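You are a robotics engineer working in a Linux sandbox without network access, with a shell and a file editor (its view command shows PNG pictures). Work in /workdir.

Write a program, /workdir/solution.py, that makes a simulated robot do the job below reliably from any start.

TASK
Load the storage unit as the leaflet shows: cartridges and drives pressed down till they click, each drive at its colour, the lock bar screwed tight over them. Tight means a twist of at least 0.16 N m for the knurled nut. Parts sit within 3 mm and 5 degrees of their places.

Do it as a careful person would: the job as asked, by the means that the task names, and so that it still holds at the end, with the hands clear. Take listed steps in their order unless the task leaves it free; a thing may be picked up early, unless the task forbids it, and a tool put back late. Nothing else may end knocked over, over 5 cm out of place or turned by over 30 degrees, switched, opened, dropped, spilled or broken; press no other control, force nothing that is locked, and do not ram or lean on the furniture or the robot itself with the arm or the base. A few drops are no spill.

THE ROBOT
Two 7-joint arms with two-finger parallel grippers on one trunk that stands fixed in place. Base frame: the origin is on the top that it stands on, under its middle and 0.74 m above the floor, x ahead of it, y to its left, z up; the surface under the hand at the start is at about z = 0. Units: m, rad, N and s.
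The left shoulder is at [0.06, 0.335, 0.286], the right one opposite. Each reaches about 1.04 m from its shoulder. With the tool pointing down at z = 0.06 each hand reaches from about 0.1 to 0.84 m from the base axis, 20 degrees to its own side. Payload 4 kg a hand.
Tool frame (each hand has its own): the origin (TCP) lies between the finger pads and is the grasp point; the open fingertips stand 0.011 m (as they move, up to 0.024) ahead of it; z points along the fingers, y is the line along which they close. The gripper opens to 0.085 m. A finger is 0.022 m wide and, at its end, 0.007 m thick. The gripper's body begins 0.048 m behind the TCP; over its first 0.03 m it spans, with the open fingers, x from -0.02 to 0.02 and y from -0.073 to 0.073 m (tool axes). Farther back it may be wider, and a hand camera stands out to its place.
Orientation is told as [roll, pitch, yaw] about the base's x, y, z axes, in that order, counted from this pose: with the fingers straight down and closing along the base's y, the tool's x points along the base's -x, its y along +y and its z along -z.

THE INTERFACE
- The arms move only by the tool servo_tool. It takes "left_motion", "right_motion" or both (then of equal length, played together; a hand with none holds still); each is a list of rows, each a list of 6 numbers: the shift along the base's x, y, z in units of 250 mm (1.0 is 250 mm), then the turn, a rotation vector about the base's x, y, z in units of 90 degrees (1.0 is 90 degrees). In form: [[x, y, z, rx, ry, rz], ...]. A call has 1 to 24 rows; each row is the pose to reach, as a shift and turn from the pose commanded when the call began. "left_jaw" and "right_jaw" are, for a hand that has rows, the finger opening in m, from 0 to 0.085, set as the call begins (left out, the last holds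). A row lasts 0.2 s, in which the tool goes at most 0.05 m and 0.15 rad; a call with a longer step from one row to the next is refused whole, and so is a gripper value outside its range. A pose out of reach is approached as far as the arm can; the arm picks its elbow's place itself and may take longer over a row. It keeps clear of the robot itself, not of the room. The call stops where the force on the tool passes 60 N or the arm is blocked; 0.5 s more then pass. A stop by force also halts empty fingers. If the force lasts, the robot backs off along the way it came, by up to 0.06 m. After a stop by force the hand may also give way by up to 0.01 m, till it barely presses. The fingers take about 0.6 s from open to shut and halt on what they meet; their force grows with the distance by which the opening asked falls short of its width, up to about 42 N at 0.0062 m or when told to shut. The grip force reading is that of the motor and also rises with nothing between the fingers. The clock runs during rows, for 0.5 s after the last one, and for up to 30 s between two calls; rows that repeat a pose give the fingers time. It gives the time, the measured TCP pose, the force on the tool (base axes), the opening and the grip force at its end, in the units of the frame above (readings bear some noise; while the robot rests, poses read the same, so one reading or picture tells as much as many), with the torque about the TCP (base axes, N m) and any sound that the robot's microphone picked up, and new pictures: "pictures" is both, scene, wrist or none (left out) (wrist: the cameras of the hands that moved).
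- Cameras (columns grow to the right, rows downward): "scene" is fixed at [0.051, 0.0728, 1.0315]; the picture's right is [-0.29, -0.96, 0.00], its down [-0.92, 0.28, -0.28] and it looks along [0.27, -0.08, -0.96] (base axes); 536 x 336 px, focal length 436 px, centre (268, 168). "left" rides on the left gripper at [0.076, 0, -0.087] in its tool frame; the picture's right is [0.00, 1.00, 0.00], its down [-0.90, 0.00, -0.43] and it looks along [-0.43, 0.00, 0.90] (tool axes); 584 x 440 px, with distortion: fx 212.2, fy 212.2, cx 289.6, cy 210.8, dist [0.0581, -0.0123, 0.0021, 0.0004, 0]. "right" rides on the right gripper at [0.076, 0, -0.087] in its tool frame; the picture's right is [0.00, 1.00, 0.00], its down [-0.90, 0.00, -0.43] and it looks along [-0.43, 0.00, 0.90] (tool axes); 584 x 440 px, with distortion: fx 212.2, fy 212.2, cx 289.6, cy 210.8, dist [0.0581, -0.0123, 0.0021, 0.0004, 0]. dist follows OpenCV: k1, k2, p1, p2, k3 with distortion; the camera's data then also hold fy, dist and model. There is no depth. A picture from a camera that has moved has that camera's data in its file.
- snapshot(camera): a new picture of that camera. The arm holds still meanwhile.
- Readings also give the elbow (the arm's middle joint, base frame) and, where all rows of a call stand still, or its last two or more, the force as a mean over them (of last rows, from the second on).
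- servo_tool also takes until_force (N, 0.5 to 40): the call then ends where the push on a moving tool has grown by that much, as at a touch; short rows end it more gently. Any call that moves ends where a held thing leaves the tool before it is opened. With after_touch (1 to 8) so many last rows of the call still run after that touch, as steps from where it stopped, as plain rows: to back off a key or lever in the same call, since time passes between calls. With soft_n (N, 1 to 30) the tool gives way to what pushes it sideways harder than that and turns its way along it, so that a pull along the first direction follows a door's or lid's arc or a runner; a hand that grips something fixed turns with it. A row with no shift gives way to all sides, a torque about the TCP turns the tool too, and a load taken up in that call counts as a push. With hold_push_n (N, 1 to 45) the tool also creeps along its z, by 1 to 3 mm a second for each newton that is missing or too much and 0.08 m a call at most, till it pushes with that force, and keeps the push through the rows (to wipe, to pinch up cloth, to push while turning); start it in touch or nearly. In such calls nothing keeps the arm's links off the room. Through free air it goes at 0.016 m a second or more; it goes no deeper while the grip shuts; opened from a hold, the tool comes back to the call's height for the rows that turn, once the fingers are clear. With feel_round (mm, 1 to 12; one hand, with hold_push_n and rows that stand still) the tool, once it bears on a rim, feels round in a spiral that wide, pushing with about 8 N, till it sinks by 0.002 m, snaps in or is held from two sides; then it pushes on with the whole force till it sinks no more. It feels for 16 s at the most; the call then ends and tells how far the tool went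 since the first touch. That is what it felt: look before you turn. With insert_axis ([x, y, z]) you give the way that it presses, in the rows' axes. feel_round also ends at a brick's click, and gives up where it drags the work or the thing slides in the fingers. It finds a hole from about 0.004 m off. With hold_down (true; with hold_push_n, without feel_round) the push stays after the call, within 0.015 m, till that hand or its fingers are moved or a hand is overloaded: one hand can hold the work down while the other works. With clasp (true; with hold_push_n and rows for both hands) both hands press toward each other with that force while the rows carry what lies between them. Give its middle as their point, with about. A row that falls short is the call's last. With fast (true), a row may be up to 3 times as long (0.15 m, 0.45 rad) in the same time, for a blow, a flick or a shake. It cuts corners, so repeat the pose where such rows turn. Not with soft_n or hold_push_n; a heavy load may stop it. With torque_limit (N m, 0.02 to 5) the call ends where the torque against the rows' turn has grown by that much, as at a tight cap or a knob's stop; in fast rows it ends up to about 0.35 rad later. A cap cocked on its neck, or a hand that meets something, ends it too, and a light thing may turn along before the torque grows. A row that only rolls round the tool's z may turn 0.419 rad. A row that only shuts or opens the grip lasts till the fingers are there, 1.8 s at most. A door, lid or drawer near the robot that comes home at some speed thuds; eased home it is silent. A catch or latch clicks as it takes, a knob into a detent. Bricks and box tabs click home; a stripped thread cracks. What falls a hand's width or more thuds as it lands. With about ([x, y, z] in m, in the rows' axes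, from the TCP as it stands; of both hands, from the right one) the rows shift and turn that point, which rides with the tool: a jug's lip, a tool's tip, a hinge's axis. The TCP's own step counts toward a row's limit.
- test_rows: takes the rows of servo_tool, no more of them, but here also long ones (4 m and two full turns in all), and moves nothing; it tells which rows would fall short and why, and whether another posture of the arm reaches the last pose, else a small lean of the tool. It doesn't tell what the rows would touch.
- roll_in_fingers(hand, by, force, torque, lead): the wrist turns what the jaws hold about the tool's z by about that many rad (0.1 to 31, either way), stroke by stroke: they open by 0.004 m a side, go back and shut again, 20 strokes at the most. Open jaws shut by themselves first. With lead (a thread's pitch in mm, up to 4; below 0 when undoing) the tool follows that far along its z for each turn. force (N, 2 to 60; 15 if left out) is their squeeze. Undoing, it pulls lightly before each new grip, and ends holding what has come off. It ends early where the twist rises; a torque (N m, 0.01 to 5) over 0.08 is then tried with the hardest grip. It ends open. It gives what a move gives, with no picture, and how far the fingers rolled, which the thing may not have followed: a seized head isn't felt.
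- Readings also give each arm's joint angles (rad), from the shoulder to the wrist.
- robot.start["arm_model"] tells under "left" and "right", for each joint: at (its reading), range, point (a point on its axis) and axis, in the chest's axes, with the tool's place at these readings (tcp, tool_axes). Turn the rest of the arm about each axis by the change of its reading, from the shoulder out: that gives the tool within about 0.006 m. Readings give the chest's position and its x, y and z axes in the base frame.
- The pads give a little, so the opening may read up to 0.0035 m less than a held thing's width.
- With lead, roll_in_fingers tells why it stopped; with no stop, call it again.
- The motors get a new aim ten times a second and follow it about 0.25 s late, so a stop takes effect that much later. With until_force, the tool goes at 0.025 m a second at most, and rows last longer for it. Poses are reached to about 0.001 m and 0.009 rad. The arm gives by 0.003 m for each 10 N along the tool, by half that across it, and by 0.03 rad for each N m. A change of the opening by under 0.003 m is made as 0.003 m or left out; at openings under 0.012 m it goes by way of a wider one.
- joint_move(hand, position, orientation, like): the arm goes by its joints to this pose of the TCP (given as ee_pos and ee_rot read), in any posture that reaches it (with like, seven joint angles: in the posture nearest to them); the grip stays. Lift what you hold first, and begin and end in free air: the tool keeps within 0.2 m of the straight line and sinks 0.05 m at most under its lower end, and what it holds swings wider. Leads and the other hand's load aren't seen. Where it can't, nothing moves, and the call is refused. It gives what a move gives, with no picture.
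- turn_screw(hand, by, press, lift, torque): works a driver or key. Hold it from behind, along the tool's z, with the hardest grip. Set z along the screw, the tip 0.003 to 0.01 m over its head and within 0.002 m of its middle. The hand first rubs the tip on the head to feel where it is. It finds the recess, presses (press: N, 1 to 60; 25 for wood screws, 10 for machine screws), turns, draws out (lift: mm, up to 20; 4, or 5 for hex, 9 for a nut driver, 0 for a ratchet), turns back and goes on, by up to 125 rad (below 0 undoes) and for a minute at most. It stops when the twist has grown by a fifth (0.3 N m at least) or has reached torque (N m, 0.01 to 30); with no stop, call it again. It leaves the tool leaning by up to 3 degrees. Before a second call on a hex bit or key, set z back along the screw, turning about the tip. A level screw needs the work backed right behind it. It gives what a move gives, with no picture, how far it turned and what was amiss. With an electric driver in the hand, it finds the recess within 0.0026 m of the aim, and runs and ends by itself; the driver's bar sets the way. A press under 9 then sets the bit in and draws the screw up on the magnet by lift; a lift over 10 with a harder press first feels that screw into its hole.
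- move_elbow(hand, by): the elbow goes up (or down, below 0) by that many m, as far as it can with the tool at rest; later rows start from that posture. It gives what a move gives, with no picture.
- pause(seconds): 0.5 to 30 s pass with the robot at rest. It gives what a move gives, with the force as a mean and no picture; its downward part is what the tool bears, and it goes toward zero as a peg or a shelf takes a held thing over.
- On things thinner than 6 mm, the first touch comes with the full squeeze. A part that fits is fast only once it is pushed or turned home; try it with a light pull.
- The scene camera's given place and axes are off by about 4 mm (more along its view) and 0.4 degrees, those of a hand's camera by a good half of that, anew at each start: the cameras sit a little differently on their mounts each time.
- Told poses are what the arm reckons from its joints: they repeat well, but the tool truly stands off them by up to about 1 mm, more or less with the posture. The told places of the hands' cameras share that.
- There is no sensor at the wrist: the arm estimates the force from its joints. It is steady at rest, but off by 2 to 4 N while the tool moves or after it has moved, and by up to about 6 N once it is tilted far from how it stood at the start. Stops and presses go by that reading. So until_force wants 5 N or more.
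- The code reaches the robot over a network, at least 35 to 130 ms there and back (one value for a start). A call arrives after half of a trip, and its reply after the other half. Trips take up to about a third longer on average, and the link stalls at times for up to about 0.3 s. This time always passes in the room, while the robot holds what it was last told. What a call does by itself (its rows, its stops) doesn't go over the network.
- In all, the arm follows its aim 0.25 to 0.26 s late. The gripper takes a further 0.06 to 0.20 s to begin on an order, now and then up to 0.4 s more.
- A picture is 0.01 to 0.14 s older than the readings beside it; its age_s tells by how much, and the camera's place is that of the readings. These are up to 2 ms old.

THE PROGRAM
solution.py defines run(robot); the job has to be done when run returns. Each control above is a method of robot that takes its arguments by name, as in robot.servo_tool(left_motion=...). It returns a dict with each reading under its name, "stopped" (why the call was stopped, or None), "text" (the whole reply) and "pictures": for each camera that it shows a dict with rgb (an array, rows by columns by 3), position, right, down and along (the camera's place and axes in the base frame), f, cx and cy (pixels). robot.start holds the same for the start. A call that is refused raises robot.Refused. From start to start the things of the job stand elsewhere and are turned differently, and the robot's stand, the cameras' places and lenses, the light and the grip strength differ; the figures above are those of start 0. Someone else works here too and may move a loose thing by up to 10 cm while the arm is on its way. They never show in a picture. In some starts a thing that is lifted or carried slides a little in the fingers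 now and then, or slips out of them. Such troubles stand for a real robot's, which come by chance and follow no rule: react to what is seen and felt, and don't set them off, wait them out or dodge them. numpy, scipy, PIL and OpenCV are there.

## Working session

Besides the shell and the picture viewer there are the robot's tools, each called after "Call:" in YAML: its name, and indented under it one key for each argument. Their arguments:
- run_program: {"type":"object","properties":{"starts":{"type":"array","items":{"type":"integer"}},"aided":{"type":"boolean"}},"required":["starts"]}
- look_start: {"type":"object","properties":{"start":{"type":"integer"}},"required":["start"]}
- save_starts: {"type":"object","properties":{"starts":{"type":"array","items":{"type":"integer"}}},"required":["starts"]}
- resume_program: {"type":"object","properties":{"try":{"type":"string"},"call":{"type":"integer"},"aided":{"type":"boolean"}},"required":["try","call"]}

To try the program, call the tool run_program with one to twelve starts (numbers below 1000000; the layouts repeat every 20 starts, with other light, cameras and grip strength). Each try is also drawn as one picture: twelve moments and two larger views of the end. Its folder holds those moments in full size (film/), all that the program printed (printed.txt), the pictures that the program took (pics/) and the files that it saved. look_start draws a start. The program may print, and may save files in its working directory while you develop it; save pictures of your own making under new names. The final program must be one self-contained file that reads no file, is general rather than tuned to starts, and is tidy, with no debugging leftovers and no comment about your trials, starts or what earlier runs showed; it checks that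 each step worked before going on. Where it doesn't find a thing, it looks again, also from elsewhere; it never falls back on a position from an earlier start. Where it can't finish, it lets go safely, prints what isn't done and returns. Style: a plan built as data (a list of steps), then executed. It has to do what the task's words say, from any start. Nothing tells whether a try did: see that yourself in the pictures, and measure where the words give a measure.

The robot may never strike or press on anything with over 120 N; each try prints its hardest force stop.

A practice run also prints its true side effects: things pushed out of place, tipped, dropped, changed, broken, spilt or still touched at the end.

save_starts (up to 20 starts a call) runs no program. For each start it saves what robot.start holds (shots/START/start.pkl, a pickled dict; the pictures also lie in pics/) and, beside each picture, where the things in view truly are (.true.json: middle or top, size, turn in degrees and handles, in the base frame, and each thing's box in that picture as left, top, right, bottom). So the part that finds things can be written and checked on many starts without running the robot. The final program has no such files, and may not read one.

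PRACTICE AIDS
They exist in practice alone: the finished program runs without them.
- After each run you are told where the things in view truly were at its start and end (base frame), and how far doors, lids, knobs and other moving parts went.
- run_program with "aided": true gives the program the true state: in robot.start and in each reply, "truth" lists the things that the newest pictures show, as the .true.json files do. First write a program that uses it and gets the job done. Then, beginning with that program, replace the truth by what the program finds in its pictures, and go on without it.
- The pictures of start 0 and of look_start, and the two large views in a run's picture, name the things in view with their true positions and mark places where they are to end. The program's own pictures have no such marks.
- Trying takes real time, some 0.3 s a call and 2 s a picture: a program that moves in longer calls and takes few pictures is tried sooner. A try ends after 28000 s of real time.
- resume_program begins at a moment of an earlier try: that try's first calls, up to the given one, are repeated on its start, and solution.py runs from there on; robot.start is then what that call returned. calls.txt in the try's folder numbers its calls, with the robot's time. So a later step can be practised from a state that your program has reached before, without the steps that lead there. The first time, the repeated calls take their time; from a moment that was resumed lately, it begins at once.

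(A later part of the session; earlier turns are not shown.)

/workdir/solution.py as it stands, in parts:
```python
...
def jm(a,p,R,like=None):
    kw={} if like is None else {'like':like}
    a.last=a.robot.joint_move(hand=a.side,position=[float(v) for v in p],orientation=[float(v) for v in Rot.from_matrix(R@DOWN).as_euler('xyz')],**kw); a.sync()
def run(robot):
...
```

```bash
cd /workdir; mkdir -p src
cat > src/a_head.py <<'EOF'
"""Loads the storage unit: two cartridges, four drives, the lock bar and its two nuts.

Every thing is a small model made of boxes and cylinders. The hand cameras find a thing
by its colours and then fit its edges to the picture; grips and set-down places are
chosen by their clearance in that model and by the arm's reach.
Units are metres and radians, except where a name or a comment says mm or degrees.
"""
import itertools
import warnings

import cv2
import numpy as np
from scipy.spatial.transform import Rotation

MM = 1e-3
EX, EY, EZ = np.eye(3)
DOWN = np.diag([-1.0, 1.0, -1.0])


class Trouble(Exception):
    """An attempt at a step has failed; the step may be tried again."""


# ---------------------------------------------------------------- poses

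def pose(position=(0, 0, 0), axes=np.eye(3)):
    T = np.eye(4)
    T[:3, :3], T[:3, 3] = axes, position
    return T


def turn(axis, degrees):
    return Rotation.from_rotvec(unit(axis) * np.radians(degrees)).as_matrix()


def unit(v):
    return v / (np.linalg.norm(v, axis=-1, keepdims=True) + 1e-12)


def inverse(T):
    return pose(-T[:3, :3].T @ T[:3, 3], T[:3, :3].T)


def apply(T, points):
    return np.asarray(points) @ T[:3, :3].T + T[:3, 3]


def shifted(T, by):
    return pose(T[:3, 3] + by, T[:3, :3])


def twisted(T, twist, about):
    """T shifted by twist[:3] and turned by the rotation vector twist[3:] about a point."""
    R = Rotation.from_rotvec(twist[3:]).as_matrix()
    return pose(about + twist[:3] + R @ (T[:3, 3] - about), R @ T[:3, :3])


def rotation_between(A, B):
    return Rotation.from_matrix(B[:3, :3] @ A[:3, :3].T).as_rotvec()


def apart(A, B):
    """Distance (m) and angle (degrees) between two poses."""
    return np.linalg.norm(A[:3, 3] - B[:3, 3]), np.degrees(np.linalg.norm(rotation_between(A, B)))


def swing(a, b):
    """The least rotation that takes the unit vector a to b."""
    axis = np.cross(a, b)
    return turn(axis, np.degrees(np.arctan2(np.linalg.norm(axis), a @ b)))


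def angle(a, b):
    return np.degrees(np.arccos(np.clip(a @ b, -1, 1)))


def heading(T):
    return np.degrees(np.arctan2(T[1, 0], T[0, 0]))


def tool_down(position, yaw):
    return pose(position, turn(EZ, yaw) @ DOWN)


EOF
cat > src/b_shapes.py <<'EOF'
# ---------------------------------------------------------------- models of the things

COLOURS = ("plain", "board", "dark", "grey", "white", "orange", "red", "yellow", "green", "blue")


class Shape:
    """Solids with sampled edges and faces. The builders take mm."""

    def __init__(self, rests=(), flips=()):
        self.rests = rests              # orientations in which the thing can lie
        self.flips = [np.eye(4), *flips]  # poses that it is symmetric under
        self.round = False
        self.solids = []                # (low corner, high corner, colour)
        self.cylinders = []             # (foot, top, radius, solid)
        self.edges = np.zeros((0, 13))  # point, tangent, normals of its two faces, solid
        self.skin = np.zeros((0, 8))    # point, normal, area, colour

    def block(self, low, high, colour="plain"):
        """A box that only hides things and stands in the way."""
        low, high = np.minimum(low, high) * MM, np.maximum(low, high) * MM
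        self.solids.append((low, high, colour))
        corners = np.array([s[:2] for s in self.solids]).reshape(-1, 3)
        self.low, self.high = corners.min(0), corners.max(0)
        self.middle = (self.low + self.high) / 2
        return self

    def box(self, low, high, colour, step=8, trim=2, weight=1.0):
        self.block(low, high, colour)
        ends, axes = np.array([low, high], float), np.eye(3)
        for i, j, k in ((0, 1, 2), (1, 2, 0), (2, 0, 1)):
            for a, b in itertools.product((0, 1), repeat=2):
                line = ends.copy()
                line[:, j], line[:, k] = ends[a, j], ends[b, k]
                self.line(*line, (2 * a - 1) * axes[j], (2 * b - 1) * axes[k], trim)
            size = ends[1] - ends[0]
            counts = np.maximum(2, np.round(size / step)).astype(int)
            u, v = np.meshgrid(*[ends[0, m] + (np.arange(counts[m]) + 0.5) * size[m] / counts[m] for m in (j, k)])
            for a in (0, 1):
                points = ends[a, i] * axes[i] + np.outer(u, axes[j]) + np.outer(v, axes[k])
                self.cover(points, (2 * a - 1) * axes[i], weight * size[j] * size[k] / u.size, colour)
        return self

    def cylinder(self, centre, radius, foot, top, colour):
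        x, y = centre
        self.block((x - radius, y - radius, foot), (x + radius, y + radius, top), colour)
        self.cylinders.append((np.array([x, y, foot]) * MM, np.array([x, y, top]) * MM, radius * MM, len(self.solids) - 1))
        out = spokes(12)
        for z, normal in ((foot, -EZ), (top, EZ)):
            self.ring((x, y, z), radius, normal, rim=True)
            for r in (0.5 * radius, 0.85 * radius):
                self.cover(np.array([x, y, z]) + r * out, normal, np.pi * radius ** 2 / 24, colour)
            level = z - normal[2] * (top - foot) / 4
            self.cover(np.array([x, y, level]) + radius * out, out, np.pi * radius * (top - foot) / 12, colour)
        return self

    def line(self, a, b, normal, other, trim=1.5):
        a, b = np.asarray(a, float), np.asarray(b, float)
        length = np.linalg.norm(b - a)
        along = np.linspace(trim, length - trim, max(3, int(length / 2.5)))
        self._edge(a + np.outer(along, unit(b - a)), unit(b - a), normal, other)

    def ring(self, centre, radius, normal, rim=False):
        out = spokes(int(np.clip(4 * radius, 12, 40))) @ swing(EZ, np.abs(normal)).T
        self._edge(np.asarray(centre) + radius * out, np.cross(normal, out), normal, out if rim else normal)
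        return self

    def _edge(self, points, tangent, normal, other):
        columns = [np.broadcast_to(v, points.shape) for v in (points * MM, tangent, normal, other)]
        self.edges = np.vstack([self.edges, np.c_[np.hstack(columns), np.full(len(points), len(self.solids) - 1)]])

    def cover(self, points, normal, area, colour):
        rest = np.tile([area * MM * MM, COLOURS.index(colour)], (len(points), 1))
        self.skin = np.vstack([self.skin, np.hstack([points * MM, np.broadcast_to(normal, points.shape), rest])])

    def corners(self):
        return np.array([c for low, high, _ in self.solids for c in itertools.product(*zip(low, high))])

    def hull(self):
        """Points all over the surface, for clearance checks."""
        return np.vstack([self.skin[:, :3], self.edges[::2, :3]])

    def like(self, T, wanted):
        """Of the poses that put the thing where T does, the one turned most like `wanted`."""
        T = min((T @ flip for flip in self.flips), key=lambda F: -np.trace(F[:3, :3].T @ wanted[:3, :3])
                if not self.round else -F[:3, 2] @ wanted[:3, 2])
        return pose(T[:3, 3], swing(wanted[:3, 2], T[:3, 2]) @ wanted[:3, :3]) if self.round else T


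def spokes(count):
    t = np.arange(count) * 2 * np.pi / count
    return np.c_[np.cos(t), np.sin(t), 0 * t]


HALF_TURN = pose(axes=turn(EZ, 180))


def overturned(height):
    return pose((0, 0, height * MM), turn(EY, 180))


def plug_shape(body, handle, colour, handle_colour):
    """A cartridge or drive: x across its width, z from its foot up to its handle."""
    shape = Shape(rests=(np.eye(3), turn(EX, 90), turn(EY, 90)), flips=[HALF_TURN])
    (w, t, h), (hw, ht, hh) = body, handle
    shape.box((-w / 2, -t / 2, 0), (w / 2, t / 2, h), colour)
    skin = shape.skin
    under = (np.abs(skin[:, :2]) < np.array([hw, ht]) / 2 * MM).all(1) & (skin[:, 5] > 0)
    shape.skin = skin[~under]
    shape.body, shape.handle = np.array(body) * MM, np.array(handle) * MM
    shape.box((-hw / 2, -ht / 2, h), (hw / 2, ht / 2, h + hh), handle_colour, step=6, weight=3)
    shape.skin = shape.skin[(shape.skin[:, 5] >= 0) | (shape.skin[:, 2] < h * MM / 2)]
    return shape


def repaint(shape, chosen, colour):
    """Gives another colour to a patch of both broad faces; `chosen` takes x and z in mm."""
    skin = shape.skin
    skin[(np.abs(skin[:, 4]) > 0.5) & chosen(skin[:, 0] / MM, skin[:, 2] / MM), 7] = COLOURS.index(colour)
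    return shape


def fan_shape():
    shape = plug_shape((61.6, 25.8, 89.6), (33.4, 11.8, 14.2), "grey", "orange")
    return repaint(shape, lambda x, z: np.hypot(x, z - 54) < 25, "plain")


def drive_shape(colour):
    shape = plug_shape((73.8, 15, 100), (44, 12.8, 15.6), colour, colour)
    return repaint(shape, lambda x, z: (np.abs(x) < 33) & (z > 4) & (z < 96), "plain")


POSTS = (60, -60)           # along the case's y, mm
BOARD_TOP, CASE_TOP, SEAT, SHOULDER, STUD_TOP = 6 * MM, 86 * MM, 16 * MM, 133 * MM, 150 * MM
BAR_HEIGHT, NUT_HEIGHT, THREAD_PITCH = 10 * MM, 14 * MM, 0.8
DRIVES = ("green", "red", "blue", "yellow")
DRIVE_BAYS = (36, 12, -12, -36)
CARTRIDGE_BAYS = {"fan": 92, "power": -92}


def bar_shape():
    shape = Shape(rests=(np.eye(3), turn(EY, 90)), flips=[HALF_TURN, overturned(10), overturned(10) @ HALF_TURN])
    shape.box((-11, -72, 0), (11, 72, 10), "white", step=6, trim=3)
    for y in POSTS:
        shape.ring((0, y, 10), 2.6, EZ).ring((0, y, 0), 2.6, -EZ)
    return shape


def nut_shape():
    shape = Shape(rests=(np.eye(3), turn(EX, 90)), flips=[overturned(14)])
    shape.round = True
    return shape.cylinder((0, 0), 11.8, 0, 14, "dark").ring((0, 0, 14), 2.5, EZ).ring((0, 0, 0), 2.5, -EZ)


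def case_shape():
    """The origin is on the table under the case's middle; its labelled front faces -x."""
    shape = Shape(rests=(np.eye(3),))
    shape.box((-52, -116, 6), (52, 116, 86), "dark", step=16, trim=7)
    shape.edges = shape.edges[shape.edges[:, 2] > 85 * MM]
    bays = [(y, 74.7, 15.7) for y in DRIVE_BAYS] + [(92, 62.7, 26.6), (-92, 56.7, 32.6)]
    for (y, length, width), inward in itertools.product(bays, (EX, -EX, EY, -EY)):
        half = np.array([length, width, 0]) / 2
        middle, along = np.array([0, y, 84.5]) - inward * half, np.abs(np.cross(inward, EZ)) * half
        # A bay has a sunken rim; seen from beyond it, the lip above that rim is the edge.
        sight, lip = unit(1.5 * inward + 0.85 * EZ), middle - 0.85 * inward + 1.5 * EZ
        shape.line(middle - along, middle + along, sight, sight)
        shape.line(lip - along, lip + along, -sight, -sight)
    for y in POSTS:
        shape.block((-6, y - 6, 86), (6, y + 6, 133), "white").block((-3, y - 3, 133), (3, y + 3, 150), "white")
    return shape


def board_shape():
    """The job board with its nests and bar rests, in the frame of the case that stands on it."""
    shape = Shape().block((-160, -420, -1), (160, 420, 6), "board")
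    nests = [(35, -180, 62, 26), (35, -270, 56, 32)] + [(0, y, 74, 15) for y in (164, 216, 268, 320)]
    for (x, y, length, width), s in itertools.product(nests, (1, -1)):
        a, b = length / 2 + 1.2, width / 2 + 1.2
        shape.block((x + s * a, y - b - 6.5, 6), (x + s * (a + 6.5), y + b + 6.5, 15), "dark")
        shape.block((x - a, y + s * b, 6), (x + a, y + s * (b + 6.5), 15), "dark")
    for y in (-258, -182):
        shape.block((-93, y - 6, 6), (-57, y + 6, 15), "dark")
    return shape


def leaflet_shape():
    """The leaning sheet, with some room for its sideways place, from its foot on the table."""
    return Shape().block((0, -255, 0), (150, 255, 300))


def trunk_shape():
    """The camera mast and the two arm bases."""
    shape = Shape().block((-50, -50, 0), (50, 50, 70), "dark").block((-60, -22, 0), (62, 22, 125), "dark")
    for y in (335, -335):
        shape.block((10, y - 55, 0), (110, y + 55, 340))
    return shape


LEAFLET_ON_BOARD = pose((174 * MM, 0, 0), turn(EY, 27))
SHAPES = {"case": case_shape(), "board": board_shape(), "leaflet": leaflet_shape(), "trunk": trunk_shape(),
          "table": Shape().block((-300, -900, -50), (900, 900, 0)),
          "fan": fan_shape(), "power": plug_shape((55.6, 31.8, 89.6), (33.4, 11.8, 14.2), "white", "dark"),
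          "bar": bar_shape(), "nut 1": nut_shape(), "nut 2": nut_shape(),
          **{colour: drive_shape(colour) for colour in DRIVES}}
FULL_OPENING = 0.085


def fingertip(opening):
    """How far the fingertips stand ahead of the TCP; the linkage swings them out as they shut."""
    return np.sqrt(0.0571 ** 2 - (opening / 2 - 0.005) ** 2) - 0.0327


def gripper_shape(opening, build="block"):
    """Fingers, linkage, palm, wrist and camera in the tool's frame."""
    shape, y, tip = Shape(), opening / 2 / MM, fingertip(opening) / MM
    knuckle, elbow = y + 32, max(y + 32, 63 + 0.13 * y)
    parts = [((-19, -42, -98), (19, 42, -49), 14), ((-38, -38, -135), (38, 38, -98), 20),
             ((-47, -47, -350), (47, 47, -135), 30)]
    for s in (1, -1):
        parts += [((-11, s * y, tip - 38), (11, s * (y + 7), tip), 5),
                  ((-8, s * (y + 7), tip - 44), (8, s * (y + 13.5), tip - 6), 8),
                  ((-18, s * y, tip - 46), (18, s * (y + 14), tip - 36), 8),
                  ((-19, s * min(y, 22), -85), (19, s * (y + 14), tip - 46), 12),
                  ((-14, s * y, tip - 60), (14, s * (0.7 * knuckle + 0.3 * elbow), tip - 43), 8),
                  ((-15, s * 22, tip - 75), (15, s * (0.3 * knuckle + 0.7 * elbow), tip - 60), 10),
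                  ((-15, s * 22, tip - 104), (15, s * elbow, tip - 75), 12)]
    if build == "block":
        for low, high, _ in parts:
            shape.block(low, high)
        return shape
    points = []
    for low, high, step in parts + [((38, -24, -125), (94, 24, -80), 14)]:
        lines = [np.linspace(a, b, int(np.ceil(abs(b - a) / step)) + 1) for a, b in zip(low, high)]
        grid = np.stack(np.meshgrid(*lines), -1).reshape(-1, 3)
        points.append(grid[(np.isclose(grid, low) | np.isclose(grid, high)).any(1)])
    return np.vstack(points) * MM


def ray_depth(origin, rays, low, high):
    """How far rays go till they enter a box; infinite where they miss it."""
    with np.errstate(divide="ignore", invalid="ignore"):
        a, b = (low - origin) / rays, (high - origin) / rays
    near, far = np.minimum(a, b).max(-1), np.maximum(a, b).min(-1)
    return np.where(np.maximum(near, 0) < far, np.maximum(near, 0), np.inf)


def clearance(points, things):
    """The least distance from the points to any of the things, below 0 inside one."""
    least = 1.0
    for shape, T in things:
        local = apply(inverse(T), points)
        local = local[((local > shape.low - 0.02) & (local < shape.high + 0.02)).all(1)]
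        for low, high, _ in shape.solids if len(local) else ():
            d = np.maximum(low - local, local - high)
            least = min(least, (np.linalg.norm(np.maximum(d, 0), axis=1) + np.minimum(d.max(1), 0)).min())
    return least


def floor_under(points, things):
    """The height of the highest surface under each point."""
    tops = np.zeros(len(points))
    above = np.c_[points[:, :2], np.full(len(points), 0.2)]
    for shape, T in things:
        origins, down = apply(inverse(T), above), -T[2, :3] + 1e-9
        for low, high, _ in shape.solids:
            tops = np.maximum(tops, 0.2 - ray_depth(origins, down, low, high))
    return tops


EOF
cat > src/c_vision.py <<'EOF'
# ---------------------------------------------------------------- vision

class Camera:
    """A hand camera: its lens, and its place on the tool, which is measured on the case."""

    def __init__(self, picture, tool):
        told = pose(picture["position"], np.c_[picture["right"], picture["down"], picture["along"]])
        self.mount = inverse(tool) @ told
        self.mount[:3, :3] = Rotation.from_matrix(self.mount[:3, :3]).as_matrix()
        self.focal = np.array([picture["f"], picture.get("fy", picture["f"])])
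        self.centre = np.array([picture["cx"], picture["cy"]]) - 0.5
        self.dist = np.array(picture.get("dist", np.zeros(5)), float)
        self.size = np.array(picture["rgb"].shape[1::-1])
        grid = np.stack(np.meshgrid(*[np.arange(0, n - 1, 2) + 0.5 for n in self.size]), -1)
        flat = cv2.undistortPoints(((grid - self.centre) / self.focal).reshape(-1, 1, 2), np.eye(3), self.dist)
        self.rays = unit(np.c_[flat[:, 0], np.ones(len(flat))]).reshape(*grid.shape[:2], 3)

    def project(self, points):
        depth = np.maximum(points[..., 2], 1e-3)
        x, y = np.clip(points[..., 0] / depth, -2, 2), np.clip(points[..., 1] / depth, -2, 2)
        k1, k2, p1, p2, k3 = self.dist.tolist()
        r2 = x * x + y * y
        gain = 1 + r2 * (k1 + r2 * (k2 + r2 * k3))
        bent = np.stack([x * gain + 2 * p1 * x * y + p2 * (r2 + 2 * x * x),
                         y * gain + p1 * (r2 + 2 * y * y) + 2 * p2 * x * y], -1)
        return bent * self.focal + self.centre


def ramp(x, zero, one):
    return np.clip((x - zero) / (one - zero), 0, 1)


def memberships(rgb, board):
    """How well each pixel fits each of COLOURS (0 to 1), judged against the board's own colour."""
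    r, g, b = np.moveaxis(np.log((rgb + 8) / (board + 8)), -1, 0)
    light, blue, red = (r + g + b) / 3, b - (r + g) / 2, r - g
    neutral = ramp(blue, 0.04, 0.13) * ramp(blue, 0.7, 0.5) * ramp(np.abs(red), 0.3, 0.2)
    clipped = ramp(rgb.min(-1), 235, 250)
    found = {"dark": ramp(light, -0.35, -0.6) * ramp(np.abs(red), 0.4, 0.25) * ramp(np.abs(blue - 0.3), 0.5, 0.3),
             "grey": neutral * ramp(light, -1.0, -0.7) * ramp(light, 0.4, 0.25),
             "white": np.maximum(ramp(blue, 0.02, 0.1) * ramp(blue, 0.45, 0.35) * ramp(light, -0.45, -0.15), clipped),
             "orange": ramp(red, 0.2, 0.35) * ramp(g - b, 0.2, 0.4),
             "red": ramp(red, 0.35, 0.6) * ramp(g - b, 0.3, 0.1),
             "yellow": ramp(blue, -0.25, -0.5) * ramp(np.abs(red), 0.35, 0.25),
             "green": ramp(red, -0.2, -0.4) * ramp(b - g, 0.2, 0.05) * ramp(light, -1.6, -1.2),
             "blue": ramp(red, -0.15, -0.3) * ramp(b - g, 0.3, 0.45)}
    return np.stack([found.get(colour, np.full(light.shape, 0.5)) for colour in COLOURS])


class View:
    """A picture together with the pose of the hand that took it."""

    def __init__(self, camera, rgb, tool, opening):
        self.camera, self.tool, self.opening = camera, tool, opening
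        self.rgb = np.asarray(rgb, np.float32)
        self.hand = (gripper_shape(opening), tool)

    @property
    def eye(self):
        return self.tool @ self.camera.mount

    def project(self, points):
        return self.camera.project(apply(inverse(self.eye), points))

    def sample(self, pixels):
        pixels = pixels.astype(np.float32)
        return cv2.remap(self.rgb, pixels[..., 0], pixels[..., 1], cv2.INTER_CUBIC, borderMode=cv2.BORDER_REPLICATE)

    def expected(self, things):
        """Distance and colour of the known things behind each pixel, at half size."""
        rays = self.camera.rays.reshape(-1, 3) @ self.eye[:3, :3].T
        depth, colour = np.full(len(rays), 9.0), np.zeros(len(rays), int)
        for shape, T in things + [self.hand]:
            origin, local = apply(inverse(T), self.eye[:3, 3]), rays @ T[:3, :3]
            hit = np.flatnonzero(ray_depth(origin, local, shape.low, shape.high) < depth)
            for low, high, name in shape.solids:
                d = ray_depth(origin, local[hit], low - MM, high + MM)
                nearer = d < depth[hit]
                depth[hit[nearer]], colour[hit[nearer]] = d[nearer], COLOURS.index(name)
        size = self.camera.rays.shape[:2]
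        return depth.reshape(size), colour.reshape(size)

    def colours(self, things):
        """Per colour a map of what speaks for (+1) or against (-1) a new thing of it, and the depth."""
        depth, behind = self.expected(things)
        small = cv2.resize(self.rgb, depth.shape[::-1], interpolation=cv2.INTER_AREA)
        on_board = behind == COLOURS.index("board")
        self.board = np.median(small[on_board if on_board.sum() > 200 else depth > 0.15], axis=0)
        maps = 2 * memberships(small, self.board) - 1
        for i, name in enumerate(COLOURS):
            alike = (behind == i) if name not in ("grey", "white") else ~on_board
            alike = cv2.dilate(alike.astype(np.uint8), np.ones((3, 3), np.uint8)) > 0
            maps[i][alike] = np.minimum(maps[i][alike], 0)
            maps[i] = cv2.GaussianBlur(maps[i], (0, 0), 0.7)
        return maps.astype(np.float32), depth

    def edge_points(self, shape, T, things):
        """The points and tangents of the edges that this picture should show."""
        eye = apply(inverse(T), self.eye[:3, 3])
        edges = shape.edges
        sight = unit(eye - edges[:, :3])
        facing = np.sort([(edges[:, 6:9] * sight).sum(1), (edges[:, 9:12] * sight).sum(1)], axis=0)
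        edges = edges[(facing[1] > 0.04) & ((facing[0] < 0) | (facing[0] > 0.1))]
        for foot, top, radius, solid in shape.cylinders:
            towards = (eye - foot) * (1, 1, 0)
            if np.linalg.norm(towards) > 1.5 * radius:
                for s in (1, -1):
                    out = turn(EZ, s * np.degrees(np.arccos(radius / np.linalg.norm(towards)))) @ unit(towards)
                    line = np.linspace(foot, top, 7)[1:-1] + radius * out
                    edges = np.vstack([edges, np.c_[line, np.tile([*EZ, *out, *out, solid], (5, 1))]])
        seen = np.ones(len(edges), bool)
        for i, (low, high, _) in enumerate(shape.solids):
            seen &= (edges[:, 12] == i) | (ray_depth(edges[:, :3], eye - edges[:, :3], low + MM / 4, high - MM / 4) > 1)
        points, tangents = apply(T, edges[seen, :3]), edges[seen, 3:6] @ T[:3, :3].T
        pixels = self.project(points)
        seen = ((pixels > 6) & (pixels < self.camera.size - 6)).all(1)
        clear = points + 3 * MM * unit(self.eye[:3, 3] - points)
        for other, at in things + [self.hand]:
            start, eye = apply(inverse(at), clear), apply(inverse(at), self.eye[:3, 3])
            if (ray_depth(start, eye - start, other.low - MM, other.high + MM) < 1).any():
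                for low, high, _ in other.solids:
                    seen &= ray_depth(start, eye - start, low - MM / 2, high + MM / 2) > 1
        return points[seen], tangents[seen]

    def edge_offsets(self, points, tangents, reach):
        """For each edge point: its normal in the picture, the way to the edge along it, and its contrast."""
        pixels = self.project(points)
        along = unit(self.project(points + MM * tangents) - pixels)
        normals = along[:, ::-1] * (-1, 1)
        steps = np.arange(-reach - 1, reach + 1.01, 0.25)
        line = pixels[:, None] + steps[:, None] * normals[:, None]
        profile = sum(self.sample(line + k * along[:, None]) for k in (-1, 0, 1)) / 3
        slope, steps = np.linalg.norm(profile[:, 4:] - profile[:, :-4], axis=2), steps[3:-3]
        before, here, after = slope[:, :-2], slope[:, 1:-1], slope[:, 2:]
        peaks = (here >= before) & (here > after)
        best = (peaks * np.sqrt(here) * np.exp(-0.5 * (steps / (0.7 * reach)) ** 2)).argmax(1)
        before, here, after, peak = (v[np.arange(len(points)), best] for v in (before, here, after, peaks))
        offsets = steps[best] + np.clip(0.125 * (before - after) / (before - 2 * here + after - 1e-6), -0.2, 0.2)
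        return normals, offsets, here * peak


FREE = np.array([8 * MM] * 3 + [0.15] * 3)
RESTING = np.array([8 * MM, 8 * MM, 1e-5, 1e-5, 1e-5, 0.15])


def fit(views, shape, T, things, slack, axes=np.eye(3), reaches=(4, 3, 2, 1.5, 1.5), calibrate=False):
    """Moves a pose till the thing's edges lie on the pictures' edges.

    `slack` is how far it may be off along and about `axes`. With `calibrate` the camera's
    place on the tool is fitted too. Gives the pose and the share of edges that were found.
    """
    frame = np.kron(np.eye(2), axes)
    stiffness = np.diag(1 / np.r_[slack, [4 * MM] * 3, [0.01] * 3 if calibrate else [1.0] * 3] ** 2)
    moved, support = np.zeros(12), 0.0
    for reach in reaches:
        rows, offsets, contrasts, about = [], [], [], apply(T, shape.middle)
        for view in views:
            points, tangents = view.edge_points(shape, T, things)
            if len(points):
                normals, offset, contrast = view.edge_offsets(points, tangents, reach)
                pixels = view.project(points)
                pull = np.stack([((view.project(points + 1e-5 * e) - pixels) * normals).sum(1) / 1e-5
                                 for e in np.eye(3)], 1)
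                on_thing = np.c_[pull, np.cross(points - about, pull)] @ frame
                on_eye = -np.c_[pull, np.cross(points - view.eye[:3, 3], pull)] @ np.kron(np.eye(2), view.tool[:3, :3])
                rows.append(np.c_[on_thing, on_eye * calibrate])
                offsets.append(offset)
                contrasts.append(contrast)
        if sum(map(len, rows)) < 15:
            return T, 0.0
        rows, offsets, contrasts = np.vstack(rows), np.concatenate(offsets), np.concatenate(contrasts)
        trust, step = ramp(contrasts, 5, 25), np.zeros(12)
        for _ in range(4):
            weights = trust / (1 + ((offsets - rows @ step) / (0.3 * reach)) ** 2)
            step = np.linalg.solve(rows.T * weights @ rows + stiffness, rows.T * weights @ offsets - stiffness @ moved)
        moved += step
        T = twisted(T, frame @ step[:6], about)
        if calibrate:
            camera = views[0].camera
            camera.mount = twisted(camera.mount, step[6:], camera.mount[:3, 3])
        support = np.mean((contrasts > 8) & (np.abs(offsets - rows @ step) < 0.9))
    return T, support


class Colouring:
    """Scores poses of a thing by how much of its colours they cover in some pictures."""

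    def __init__(self, views, shape, things):
        self.shape = shape
        self.seen = [(view, *view.colours(things)) for view in views]
        self.skin = shape.skin[shape.skin[:, 7] > 0].astype(np.float32)

    def __call__(self, poses):
        skin, total = self.skin, np.zeros(len(poses))
        for view, maps, depth in self.seen:
            for i in range(0, len(poses), 2000):
                local = (inverse(view.eye) @ poses[i:i + 2000]).astype(np.float32)
                axes = local[:, :3, :3].transpose(0, 2, 1)
                points = skin[:, :3] @ axes + local[:, None, :3, 3]
                distance = np.sqrt((points * points).sum(-1))
                facing = np.maximum(0, -(points * (skin[:, 3:6] @ axes)).sum(-1) / distance)
                u, v = np.moveaxis(np.floor((view.camera.project(points) + 0.5) / 2).astype(int), -1, 0)
                inside = (u >= 0) & (v >= 0) & (u < depth.shape[1]) & (v < depth.shape[0]) & (points[..., 2] > 0.02)
                u, v = u * inside, v * inside
                shown = inside & (distance < depth[v, u] + 6 * MM)
                total[i:i + 2000] += (maps[skin[:, 7].astype(int), v, u] * facing * shown) @ skin[:, 6]
        return total / (skin[:, 6].sum() / 4 * len(self.seen))

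    def likely(self, spots, count):
        """Those of the spots around which the pictures show most of the thing's colours."""
        total = np.zeros(len(spots))
        for view, maps, depth in self.seen:
            areas = np.bincount(self.skin[:, 7].astype(int), self.skin[:, 6], len(COLOURS))
            blur = np.ptp(self.shape.corners(), axis=0).mean() * 100
            both = cv2.GaussianBlur(np.tensordot(areas > 0, np.maximum(maps, 0), 1), (0, 0), blur)
            u, v = (view.project(spots).T / 2).astype(int)
            inside = (u >= 0) & (v >= 0) & (u < depth.shape[1]) & (v < depth.shape[0])
            total += both[v * inside, u * inside] * inside
        return spots[np.argsort(-total)[:count]]

    def climb(self, T, slack, rng, rounds=7, count=250):
        """A random search around a pose, in ever smaller steps."""
        for scale in 0.7 ** np.arange(rounds):
            twists = rng.normal(size=(count, 6)) * slack * scale * (rng.random((count, 6)) < 0.6)
            twists[0] = 0
            R = Rotation.from_rotvec(twists[:, 3:]).as_matrix() @ T[:3, :3]
            poses = np.tile(np.eye(4), (count, 1, 1))
            poses[:, :3, :3], poses[:, :3, 3] = R, apply(T, self.shape.middle) + twists[:, :3] - R @ self.shape.middle
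            scores = self(poses)
            T = poses[scores.argmax()]
        return T, scores.max()


def lowest(shape, T):
    return apply(T, shape.hull())[:, 2].min()


def settled(shape, T, things):
    """The nearest pose that rests flat on what is under it, or None if T leans or hovers."""
    up = T[2, :3]
    axis = np.eye(3)[np.abs(up).argmax()] * np.sign(up[np.abs(up).argmax()])
    if shape.round and abs(up[2]) < 0.7:
        axis = unit(up * (1, 1, 0))
    if angle(up, axis) > (9 if shape.round else 4):
        return None
    middle = apply(T, shape.middle)
    R = swing(T[:3, :3] @ axis, EZ) @ T[:3, :3]
    T = pose(middle - R @ shape.middle, R)
    foot = lowest(shape, T)
    levels = np.unique(floor_under(apply(T, shape.hull()), things).round(4))
    level = levels[np.abs(levels - foot).argmin()]
    return shifted(T, (level - foot) * EZ) if abs(level - foot) < 3 * MM else None


def refine(views, shape, T, things):
    """The edge fit of a loose thing: free at first, then flat on its support if it is near that."""
    T, support = fit(views, shape, T, things, FREE)
    flat = settled(shape, T, things)
    if flat is not None:
        flat, flat_support = fit(views, shape, flat, things, RESTING, reaches=(2, 1.5, 1.5))
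        if flat_support > support - 0.08:
            return flat, flat_support
    return T, support


def search(views, shape, things, spots):
    """Looks for a loose thing above the given spots of floor. Gives (pose, colour score, edge support), best first."""
    colouring, rng = Colouring(views, shape, things), np.random.default_rng(0)
    batches = []
    for rest in shape.rests:
        height = -lowest(shape, pose(-rest @ shape.middle, rest))
        middles = colouring.likely(spots + height * EZ, 120)
        for yaw in np.arange(0, 360 if abs(rest[2, 2]) < 0.5 else 1 if shape.round else 180, 15):
            batch = np.tile(pose(axes=turn(EZ, yaw) @ rest), (len(middles), 1, 1))
            batch[:, :3, 3] = middles - batch[0, :3, :3] @ shape.middle
            batches.append(batch)
    poses = np.concatenate(batches)
    starts, found = [], []
    for T in poses[np.argsort(-colouring(poses))[:600]]:
        if len(starts) < 5 and all(differ(shape, T, other, 0.02, 40) for other in starts):
            starts.append(T)
    for T in starts:
        flat, flat_score = colouring.climb(T, RESTING, rng)
        leaning, leaning_score = colouring.climb(flat, FREE * (0.7, 0.7, 0.7, 2, 2, 1), rng, rounds=9)
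        for start in [flat] + [leaning] * int(leaning_score > flat_score + 0.01):
            T, support = refine(views, shape, start, things)
            found.append((T, colouring(T[None])[0], support))
    return sorted(found, key=lambda f: -(f[1] + f[2]))


def differ(shape, A, B, distance, degrees):
    A = shape.like(A, B)
    return np.linalg.norm(apply(A, shape.middle) - apply(B, shape.middle)) > distance or apart(A, B)[1] > degrees


def find_case(views):
    """The case as the large dark block with bays in its top. Gives its pose and edge support."""
    shape, rng = SHAPES["case"], np.random.default_rng(0)
    colouring = Colouring(views, shape, [(SHAPES["trunk"], np.eye(4))])
    grid = np.stack(np.meshgrid(np.arange(0.18, 0.56, 0.02), np.arange(-0.36, 0.3, 0.02), np.arange(-40, 41, 10)), -1)
    poses = np.array([pose((x, y, 0), turn(EZ, yaw)) for x, y, yaw in grid.reshape(-1, 3)])
    T, _ = colouring.climb(poses[colouring(poses).argmax()], RESTING, rng)
    tries = [fit(views, shape, shifted(T, (x, y, 0)), [], RESTING, reaches=(5, 4, 3, 2, 2))
             for x, y in itertools.product((-8 * MM, 0, 8 * MM), (-12 * MM, -6 * MM, 0, 6 * MM, 12 * MM))]
    return max(tries, key=lambda t: t[1])


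EOF
cat > dev/load.py <<'EOF'
import pickle,glob,time,sys,os
for f in sorted(glob.glob('/workdir/src/[a-c]_*.py')): exec(compile(open(f).read(),f,'exec'))
np.set_printoptions(precision=3,suppress=True,linewidth=200)
def load(path):
    P=pickle.load(open(path,'rb')); cams={}; V={}
    for p in P:
        tool=pose(*p['tool'])
        if p['side'] not in cams: cams[p['side']]=Camera(p,tool)
        v=View(cams[p['side']],p['rgb'],tool,min(p['gap'],0.085)); v.truth=p.get('truth'); V[p['side'][0]+p['name']]=v
    return V
def truth(V):
    T={}
    for v in V.values():
        t=v.truth['things'] if isinstance(v.truth,dict) else v.truth
        for n in t: T[(n['name'],tuple(np.round(np.array(n['centre'])/0.02)) if 'nut' in n['name'] else 0)]=n
    return list(T.values())
def overlay(view,items,things=[],sc=2,gamma=0.8):
    im=cv2.resize((255*(np.clip(view.rgb[...,::-1],0,255)/255.)**gamma).astype(np.uint8),None,fx=sc,fy=sc,interpolation=cv2.INTER_CUBIC)
    for shape,T in items:
        pts,_=view.edge_points(shape,T,[t for t in things if t[0] is not shape])
        for a in view.project(pts): cv2.circle(im,tuple(((a+0.5)*sc-0.5).round().astype(int).tolist()),1,(255,0,255),-1)
    return im[::-1,::-1]
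EOF
cat > tmp/t1.py <<'EOF'
exec(open('dev/load.py').read())
out={}
for s in (20,21,22,23,25,26,28,32,33,34,35,36):
    V=load(f'runs/008_start{s}/P.pkl'); tr=truth(V); c=np.array([t for t in tr if 'case' in t['name']][0]['centre'])
    t0=time.time(); line=f'{s}'
    for h,names in (('r','ADBC'),('l','ABC')):
        T,sup=find_case([V[h+'A']]); line+=f' | {h} first {((T[:3,3]-c)*1e3)[:2].round(1)} {sup:.2f}'
        vs=[V[h+n] for n in names]; m0=vs[0].camera.mount.copy()
        T,sup=fit(vs,SHAPES['case'],T,[],RESTING,reaches=(6,6,5,4,3,2,1.5,1.5),calibrate=True)
        m=vs[0].camera.mount
        line+=f' cal {((T[:3,3]-c)*1e3)[:2].round(2)} {heading(T):.2f} {sup:.2f} d{((m-m0)[:3,3]*1e3).round(1)}'
        out[s,h]=(m,T)
    print(line,f'{time.time()-t0:.1f}s')
pickle.dump(out,open('tmp/cal.pkl','wb'))
EOF
python3 tmp/t1.py
```

```text
20 | r first [-0.7  0.8] 0.99 cal [0.97 0.57] -0.03 0.96 d[-1.   0.3  0.2] | l first [ 1.5 -1.6] 0.94 cal [-0.01 -0.74] -0.12 0.96 d[ 0.5  1.6 -0.4] 1.9s
21 | r first [ 1.  -4.2] 0.88 cal [ 0.49 -4.91] -2.31 0.63 d[ 0.5  8.6 -3.3] | l first [ 0.1 -1.3] 0.91 cal [-0.8   0.19] -0.08 0.95 d[0.7 0.2 0.2] 2.0s
22 | r first [ 2.6 -1.5] 0.85 cal [-0.21  0.36] 0.19 0.98 d[ 2.5  0.6 -3.5] | l first [0.8 0.6] 0.71 cal [-0.43  0.3 ] -0.05 0.92 d[ 2.2  1.7 -4.3] 1.9s
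23 | r first [ 3.7 25.7] 0.63 cal [ 0.32 23.92] -0.27 0.62 d[ 1.9 -1.3 -1.4] | l first [-2.6  1.1] 0.80 cal [-1.11  0.04] 0.13 0.97 d[ 0.3  1.5 -3.2] 2.0s
25 | r first [-6.1  1.6] 0.95 cal [-7.46 -0.2 ] 0.07 0.69 d[ 2.5 -0.9  1.6] | l first [-3.7  0.5] 0.88 cal [0.51 0.14] -0.05 0.73 d[-2.1 -1.3  1.5] 1.8s
26 | r first [-1.3 22.9] 0.56 cal [-0.56 24.4 ] 0.28 0.57 d[-1.8  0.7  0.9] | l first [1.6 2.6] 0.81 cal [0.27 0.07] 0.35 0.96 d[ 1.2  0.4 -3.7] 1.8s
28 | r first [-3.3  1.1] 0.89 cal [-0.02  0.44] 0.12 0.95 d[-3.2 -0.6 -3.1] | l first [1.5 2. ] 0.95 cal [-0.4   0.27] -0.29 0.95 d[ 0.8  0.3 -0.3] 1.8s
32 | r first [0.2 1.4] 0.97 cal [ 0.24 -0.1 ] -0.12 0.92 d[-0.1 -0.6 -0.4] | l first [ 2.1 -0.2] 0.95 cal [ 0.41 -1.49] 0.00 0.95 d[ 0.8 -0.7 -1.8] 1.8s
33 | r first [-4.   3.7] 0.99 cal [-0.26 -0.29] 0.08 0.98 d[-1.9 -1.9  0.5] | l first [-5.  -0.2] 0.92 cal [5.22 2.66] 2.39 0.66 d[ 5.1 -6.5  3.7] 1.9s
34 | r first [ 1.8 -2. ] 0.92 cal [-0.22  0.14] 0.07 0.94 d[ 1.   2.4 -2.5] | l first [ 4.6 -0.2] 0.94 cal [-3.   -0.63] -3.53 0.66 d[-4.1  3.6 -1.1] 1.8s
35 | r first [ 1.  -1.9] 0.90 cal [0.16 0.54] 0.02 0.93 d[ 1.8  3.4 -2.8] | l first [-1.1  0.8] 0.88 cal [ 0.32 -0.4 ] 0.00 0.96 d[-0.6 -0.1 -3.7] 1.8s
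36 | r first [-0.4 -2.9] 0.87 cal [-0.18 -0.26] -0.08 0.94 d[-2.1  2.7 -3.8] | l first [-1.7  2.2] 0.84 cal [-0.64  0.23] -0.42 0.95 d[-0.6  0.3 -2.4] 1.8s
```

```bash
cd /workdir && ls -la . src dev tmp runs
```

```text
.:
total 44
drwxr-xr-x  9 agent agent 4096 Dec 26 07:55 .
drwxr-xr-x 22 root  root  4096 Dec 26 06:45 ..
drwxr-xr-x  2 agent agent 4096 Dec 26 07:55 dev
drwxr-xr-x  2 agent agent 4096 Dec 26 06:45 pics
drwxr-xr-x 20 agent agent 4096 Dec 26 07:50 runs
drwxr-xr-x 22 agent agent 4096 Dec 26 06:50 shots
-rw-r--r--  1 agent agent 3159 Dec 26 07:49 solution.py
drwxr-xr-x  2 agent agent 4096 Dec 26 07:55 src
drwxr-xr-x  3 agent agent 4096 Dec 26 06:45 start0
drwxr-xr-x  2 agent agent 4096 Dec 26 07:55 tmp

dev:
total 32
drwxr-xr-x 2 agent agent 4096 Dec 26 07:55 .
drwxr-xr-x 9 agent agent 4096 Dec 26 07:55 ..
-rw-r--r-- 1 agent agent 2160 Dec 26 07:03 base.py
-rw-r--r-- 1 agent agent 1190 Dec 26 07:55 load.py
-rw-r--r-- 1 agent agent 4813 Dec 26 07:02 meas.py
-rw-r--r-- 1 agent agent  619 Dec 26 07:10 short.py
-rw-r--r-- 1 agent agent  846 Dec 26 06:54 vis0.py

runs:
total 80
drwxr-xr-x 20 agent agent 4096 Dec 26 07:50 .
drwxr-xr-x  9 agent agent 4096 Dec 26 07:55 ..
drwxr-xr-x  4 agent agent 4096 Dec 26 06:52 002_start0
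drwxr-xr-x  4 agent agent 4096 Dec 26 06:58 003_start9
drwxr-xr-x  4 agent agent 4096 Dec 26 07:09 004_start9
drwxr-xr-x  4 agent agent 4096 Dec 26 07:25 005_start9
drwxr-xr-x  4 agent agent 4096 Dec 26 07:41 006_start9
drwxr-xr-x  4 agent agent 4096 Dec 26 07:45 007_start9
drwxr-xr-x  4 agent agent 4096 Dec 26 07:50 008_start20
drwxr-xr-x  4 agent agent 4096 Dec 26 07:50 008_start21
drwxr-xr-x  4 agent agent 4096 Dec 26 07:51 008_start22
drwxr-xr-x  4 agent agent 4096 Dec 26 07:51 008_start23
drwxr-xr-x  4 agent agent 4096 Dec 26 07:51 008_start25
drwxr-xr-x  4 agent agent 4096 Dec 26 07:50 008_start26
drwxr-xr-x  4 agent agent 4096 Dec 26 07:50 008_start28
drwxr-xr-x  4 agent agent 4096 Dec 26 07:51 008_start32
drwxr-xr-x  4 agent agent 4096 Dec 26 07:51 008_start33
drwxr-xr-x  4 agent agent 4096 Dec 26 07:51 008_start34
drwxr-xr-x  4 agent agent 4096 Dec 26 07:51 008_start35
drwxr-xr-x  4 agent agent 4096 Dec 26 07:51 008_start36

src:
total 48
drwxr-xr-x 2 agent agent  4096 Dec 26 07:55 .
drwxr-xr-x 9 agent agent  4096 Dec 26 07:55 ..
-rw-r--r-- 1 agent agent  2225 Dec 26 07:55 a_head.py
-rw-r--r-- 1 agent agent 12915 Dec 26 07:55 b_shapes.py
-rw-r--r-- 1 agent agent 16670 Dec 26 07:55 c_vision.py

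tmp:
total 8916
drwxr-xr-x 2 agent agent    4096 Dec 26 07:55 .
drwxr-xr-x 9 agent agent    4096 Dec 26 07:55 ..
-rw-r--r-- 1 agent agent  857586 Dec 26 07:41 a.png
-rw-r--r-- 1 agent agent 2426996 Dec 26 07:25 b.png
-rw-r--r-- 1 agent agent     914 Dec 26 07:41 c.py
-rw-r--r-- 1 agent agent    7998 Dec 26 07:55 cal.pkl
-rw-r--r-- 1 agent agent     775 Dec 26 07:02 q9.pkl
-rw-r--r-- 1 agent agent     826 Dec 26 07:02 q9b.pkl
-rw-r--r-- 1 agent agent 2944400 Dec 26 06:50 scenes0.png
-rw-r--r-- 1 agent agent 2860432 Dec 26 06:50 scenes1.png
-rw-r--r-- 1 agent agent     794 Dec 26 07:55 t1.py
```

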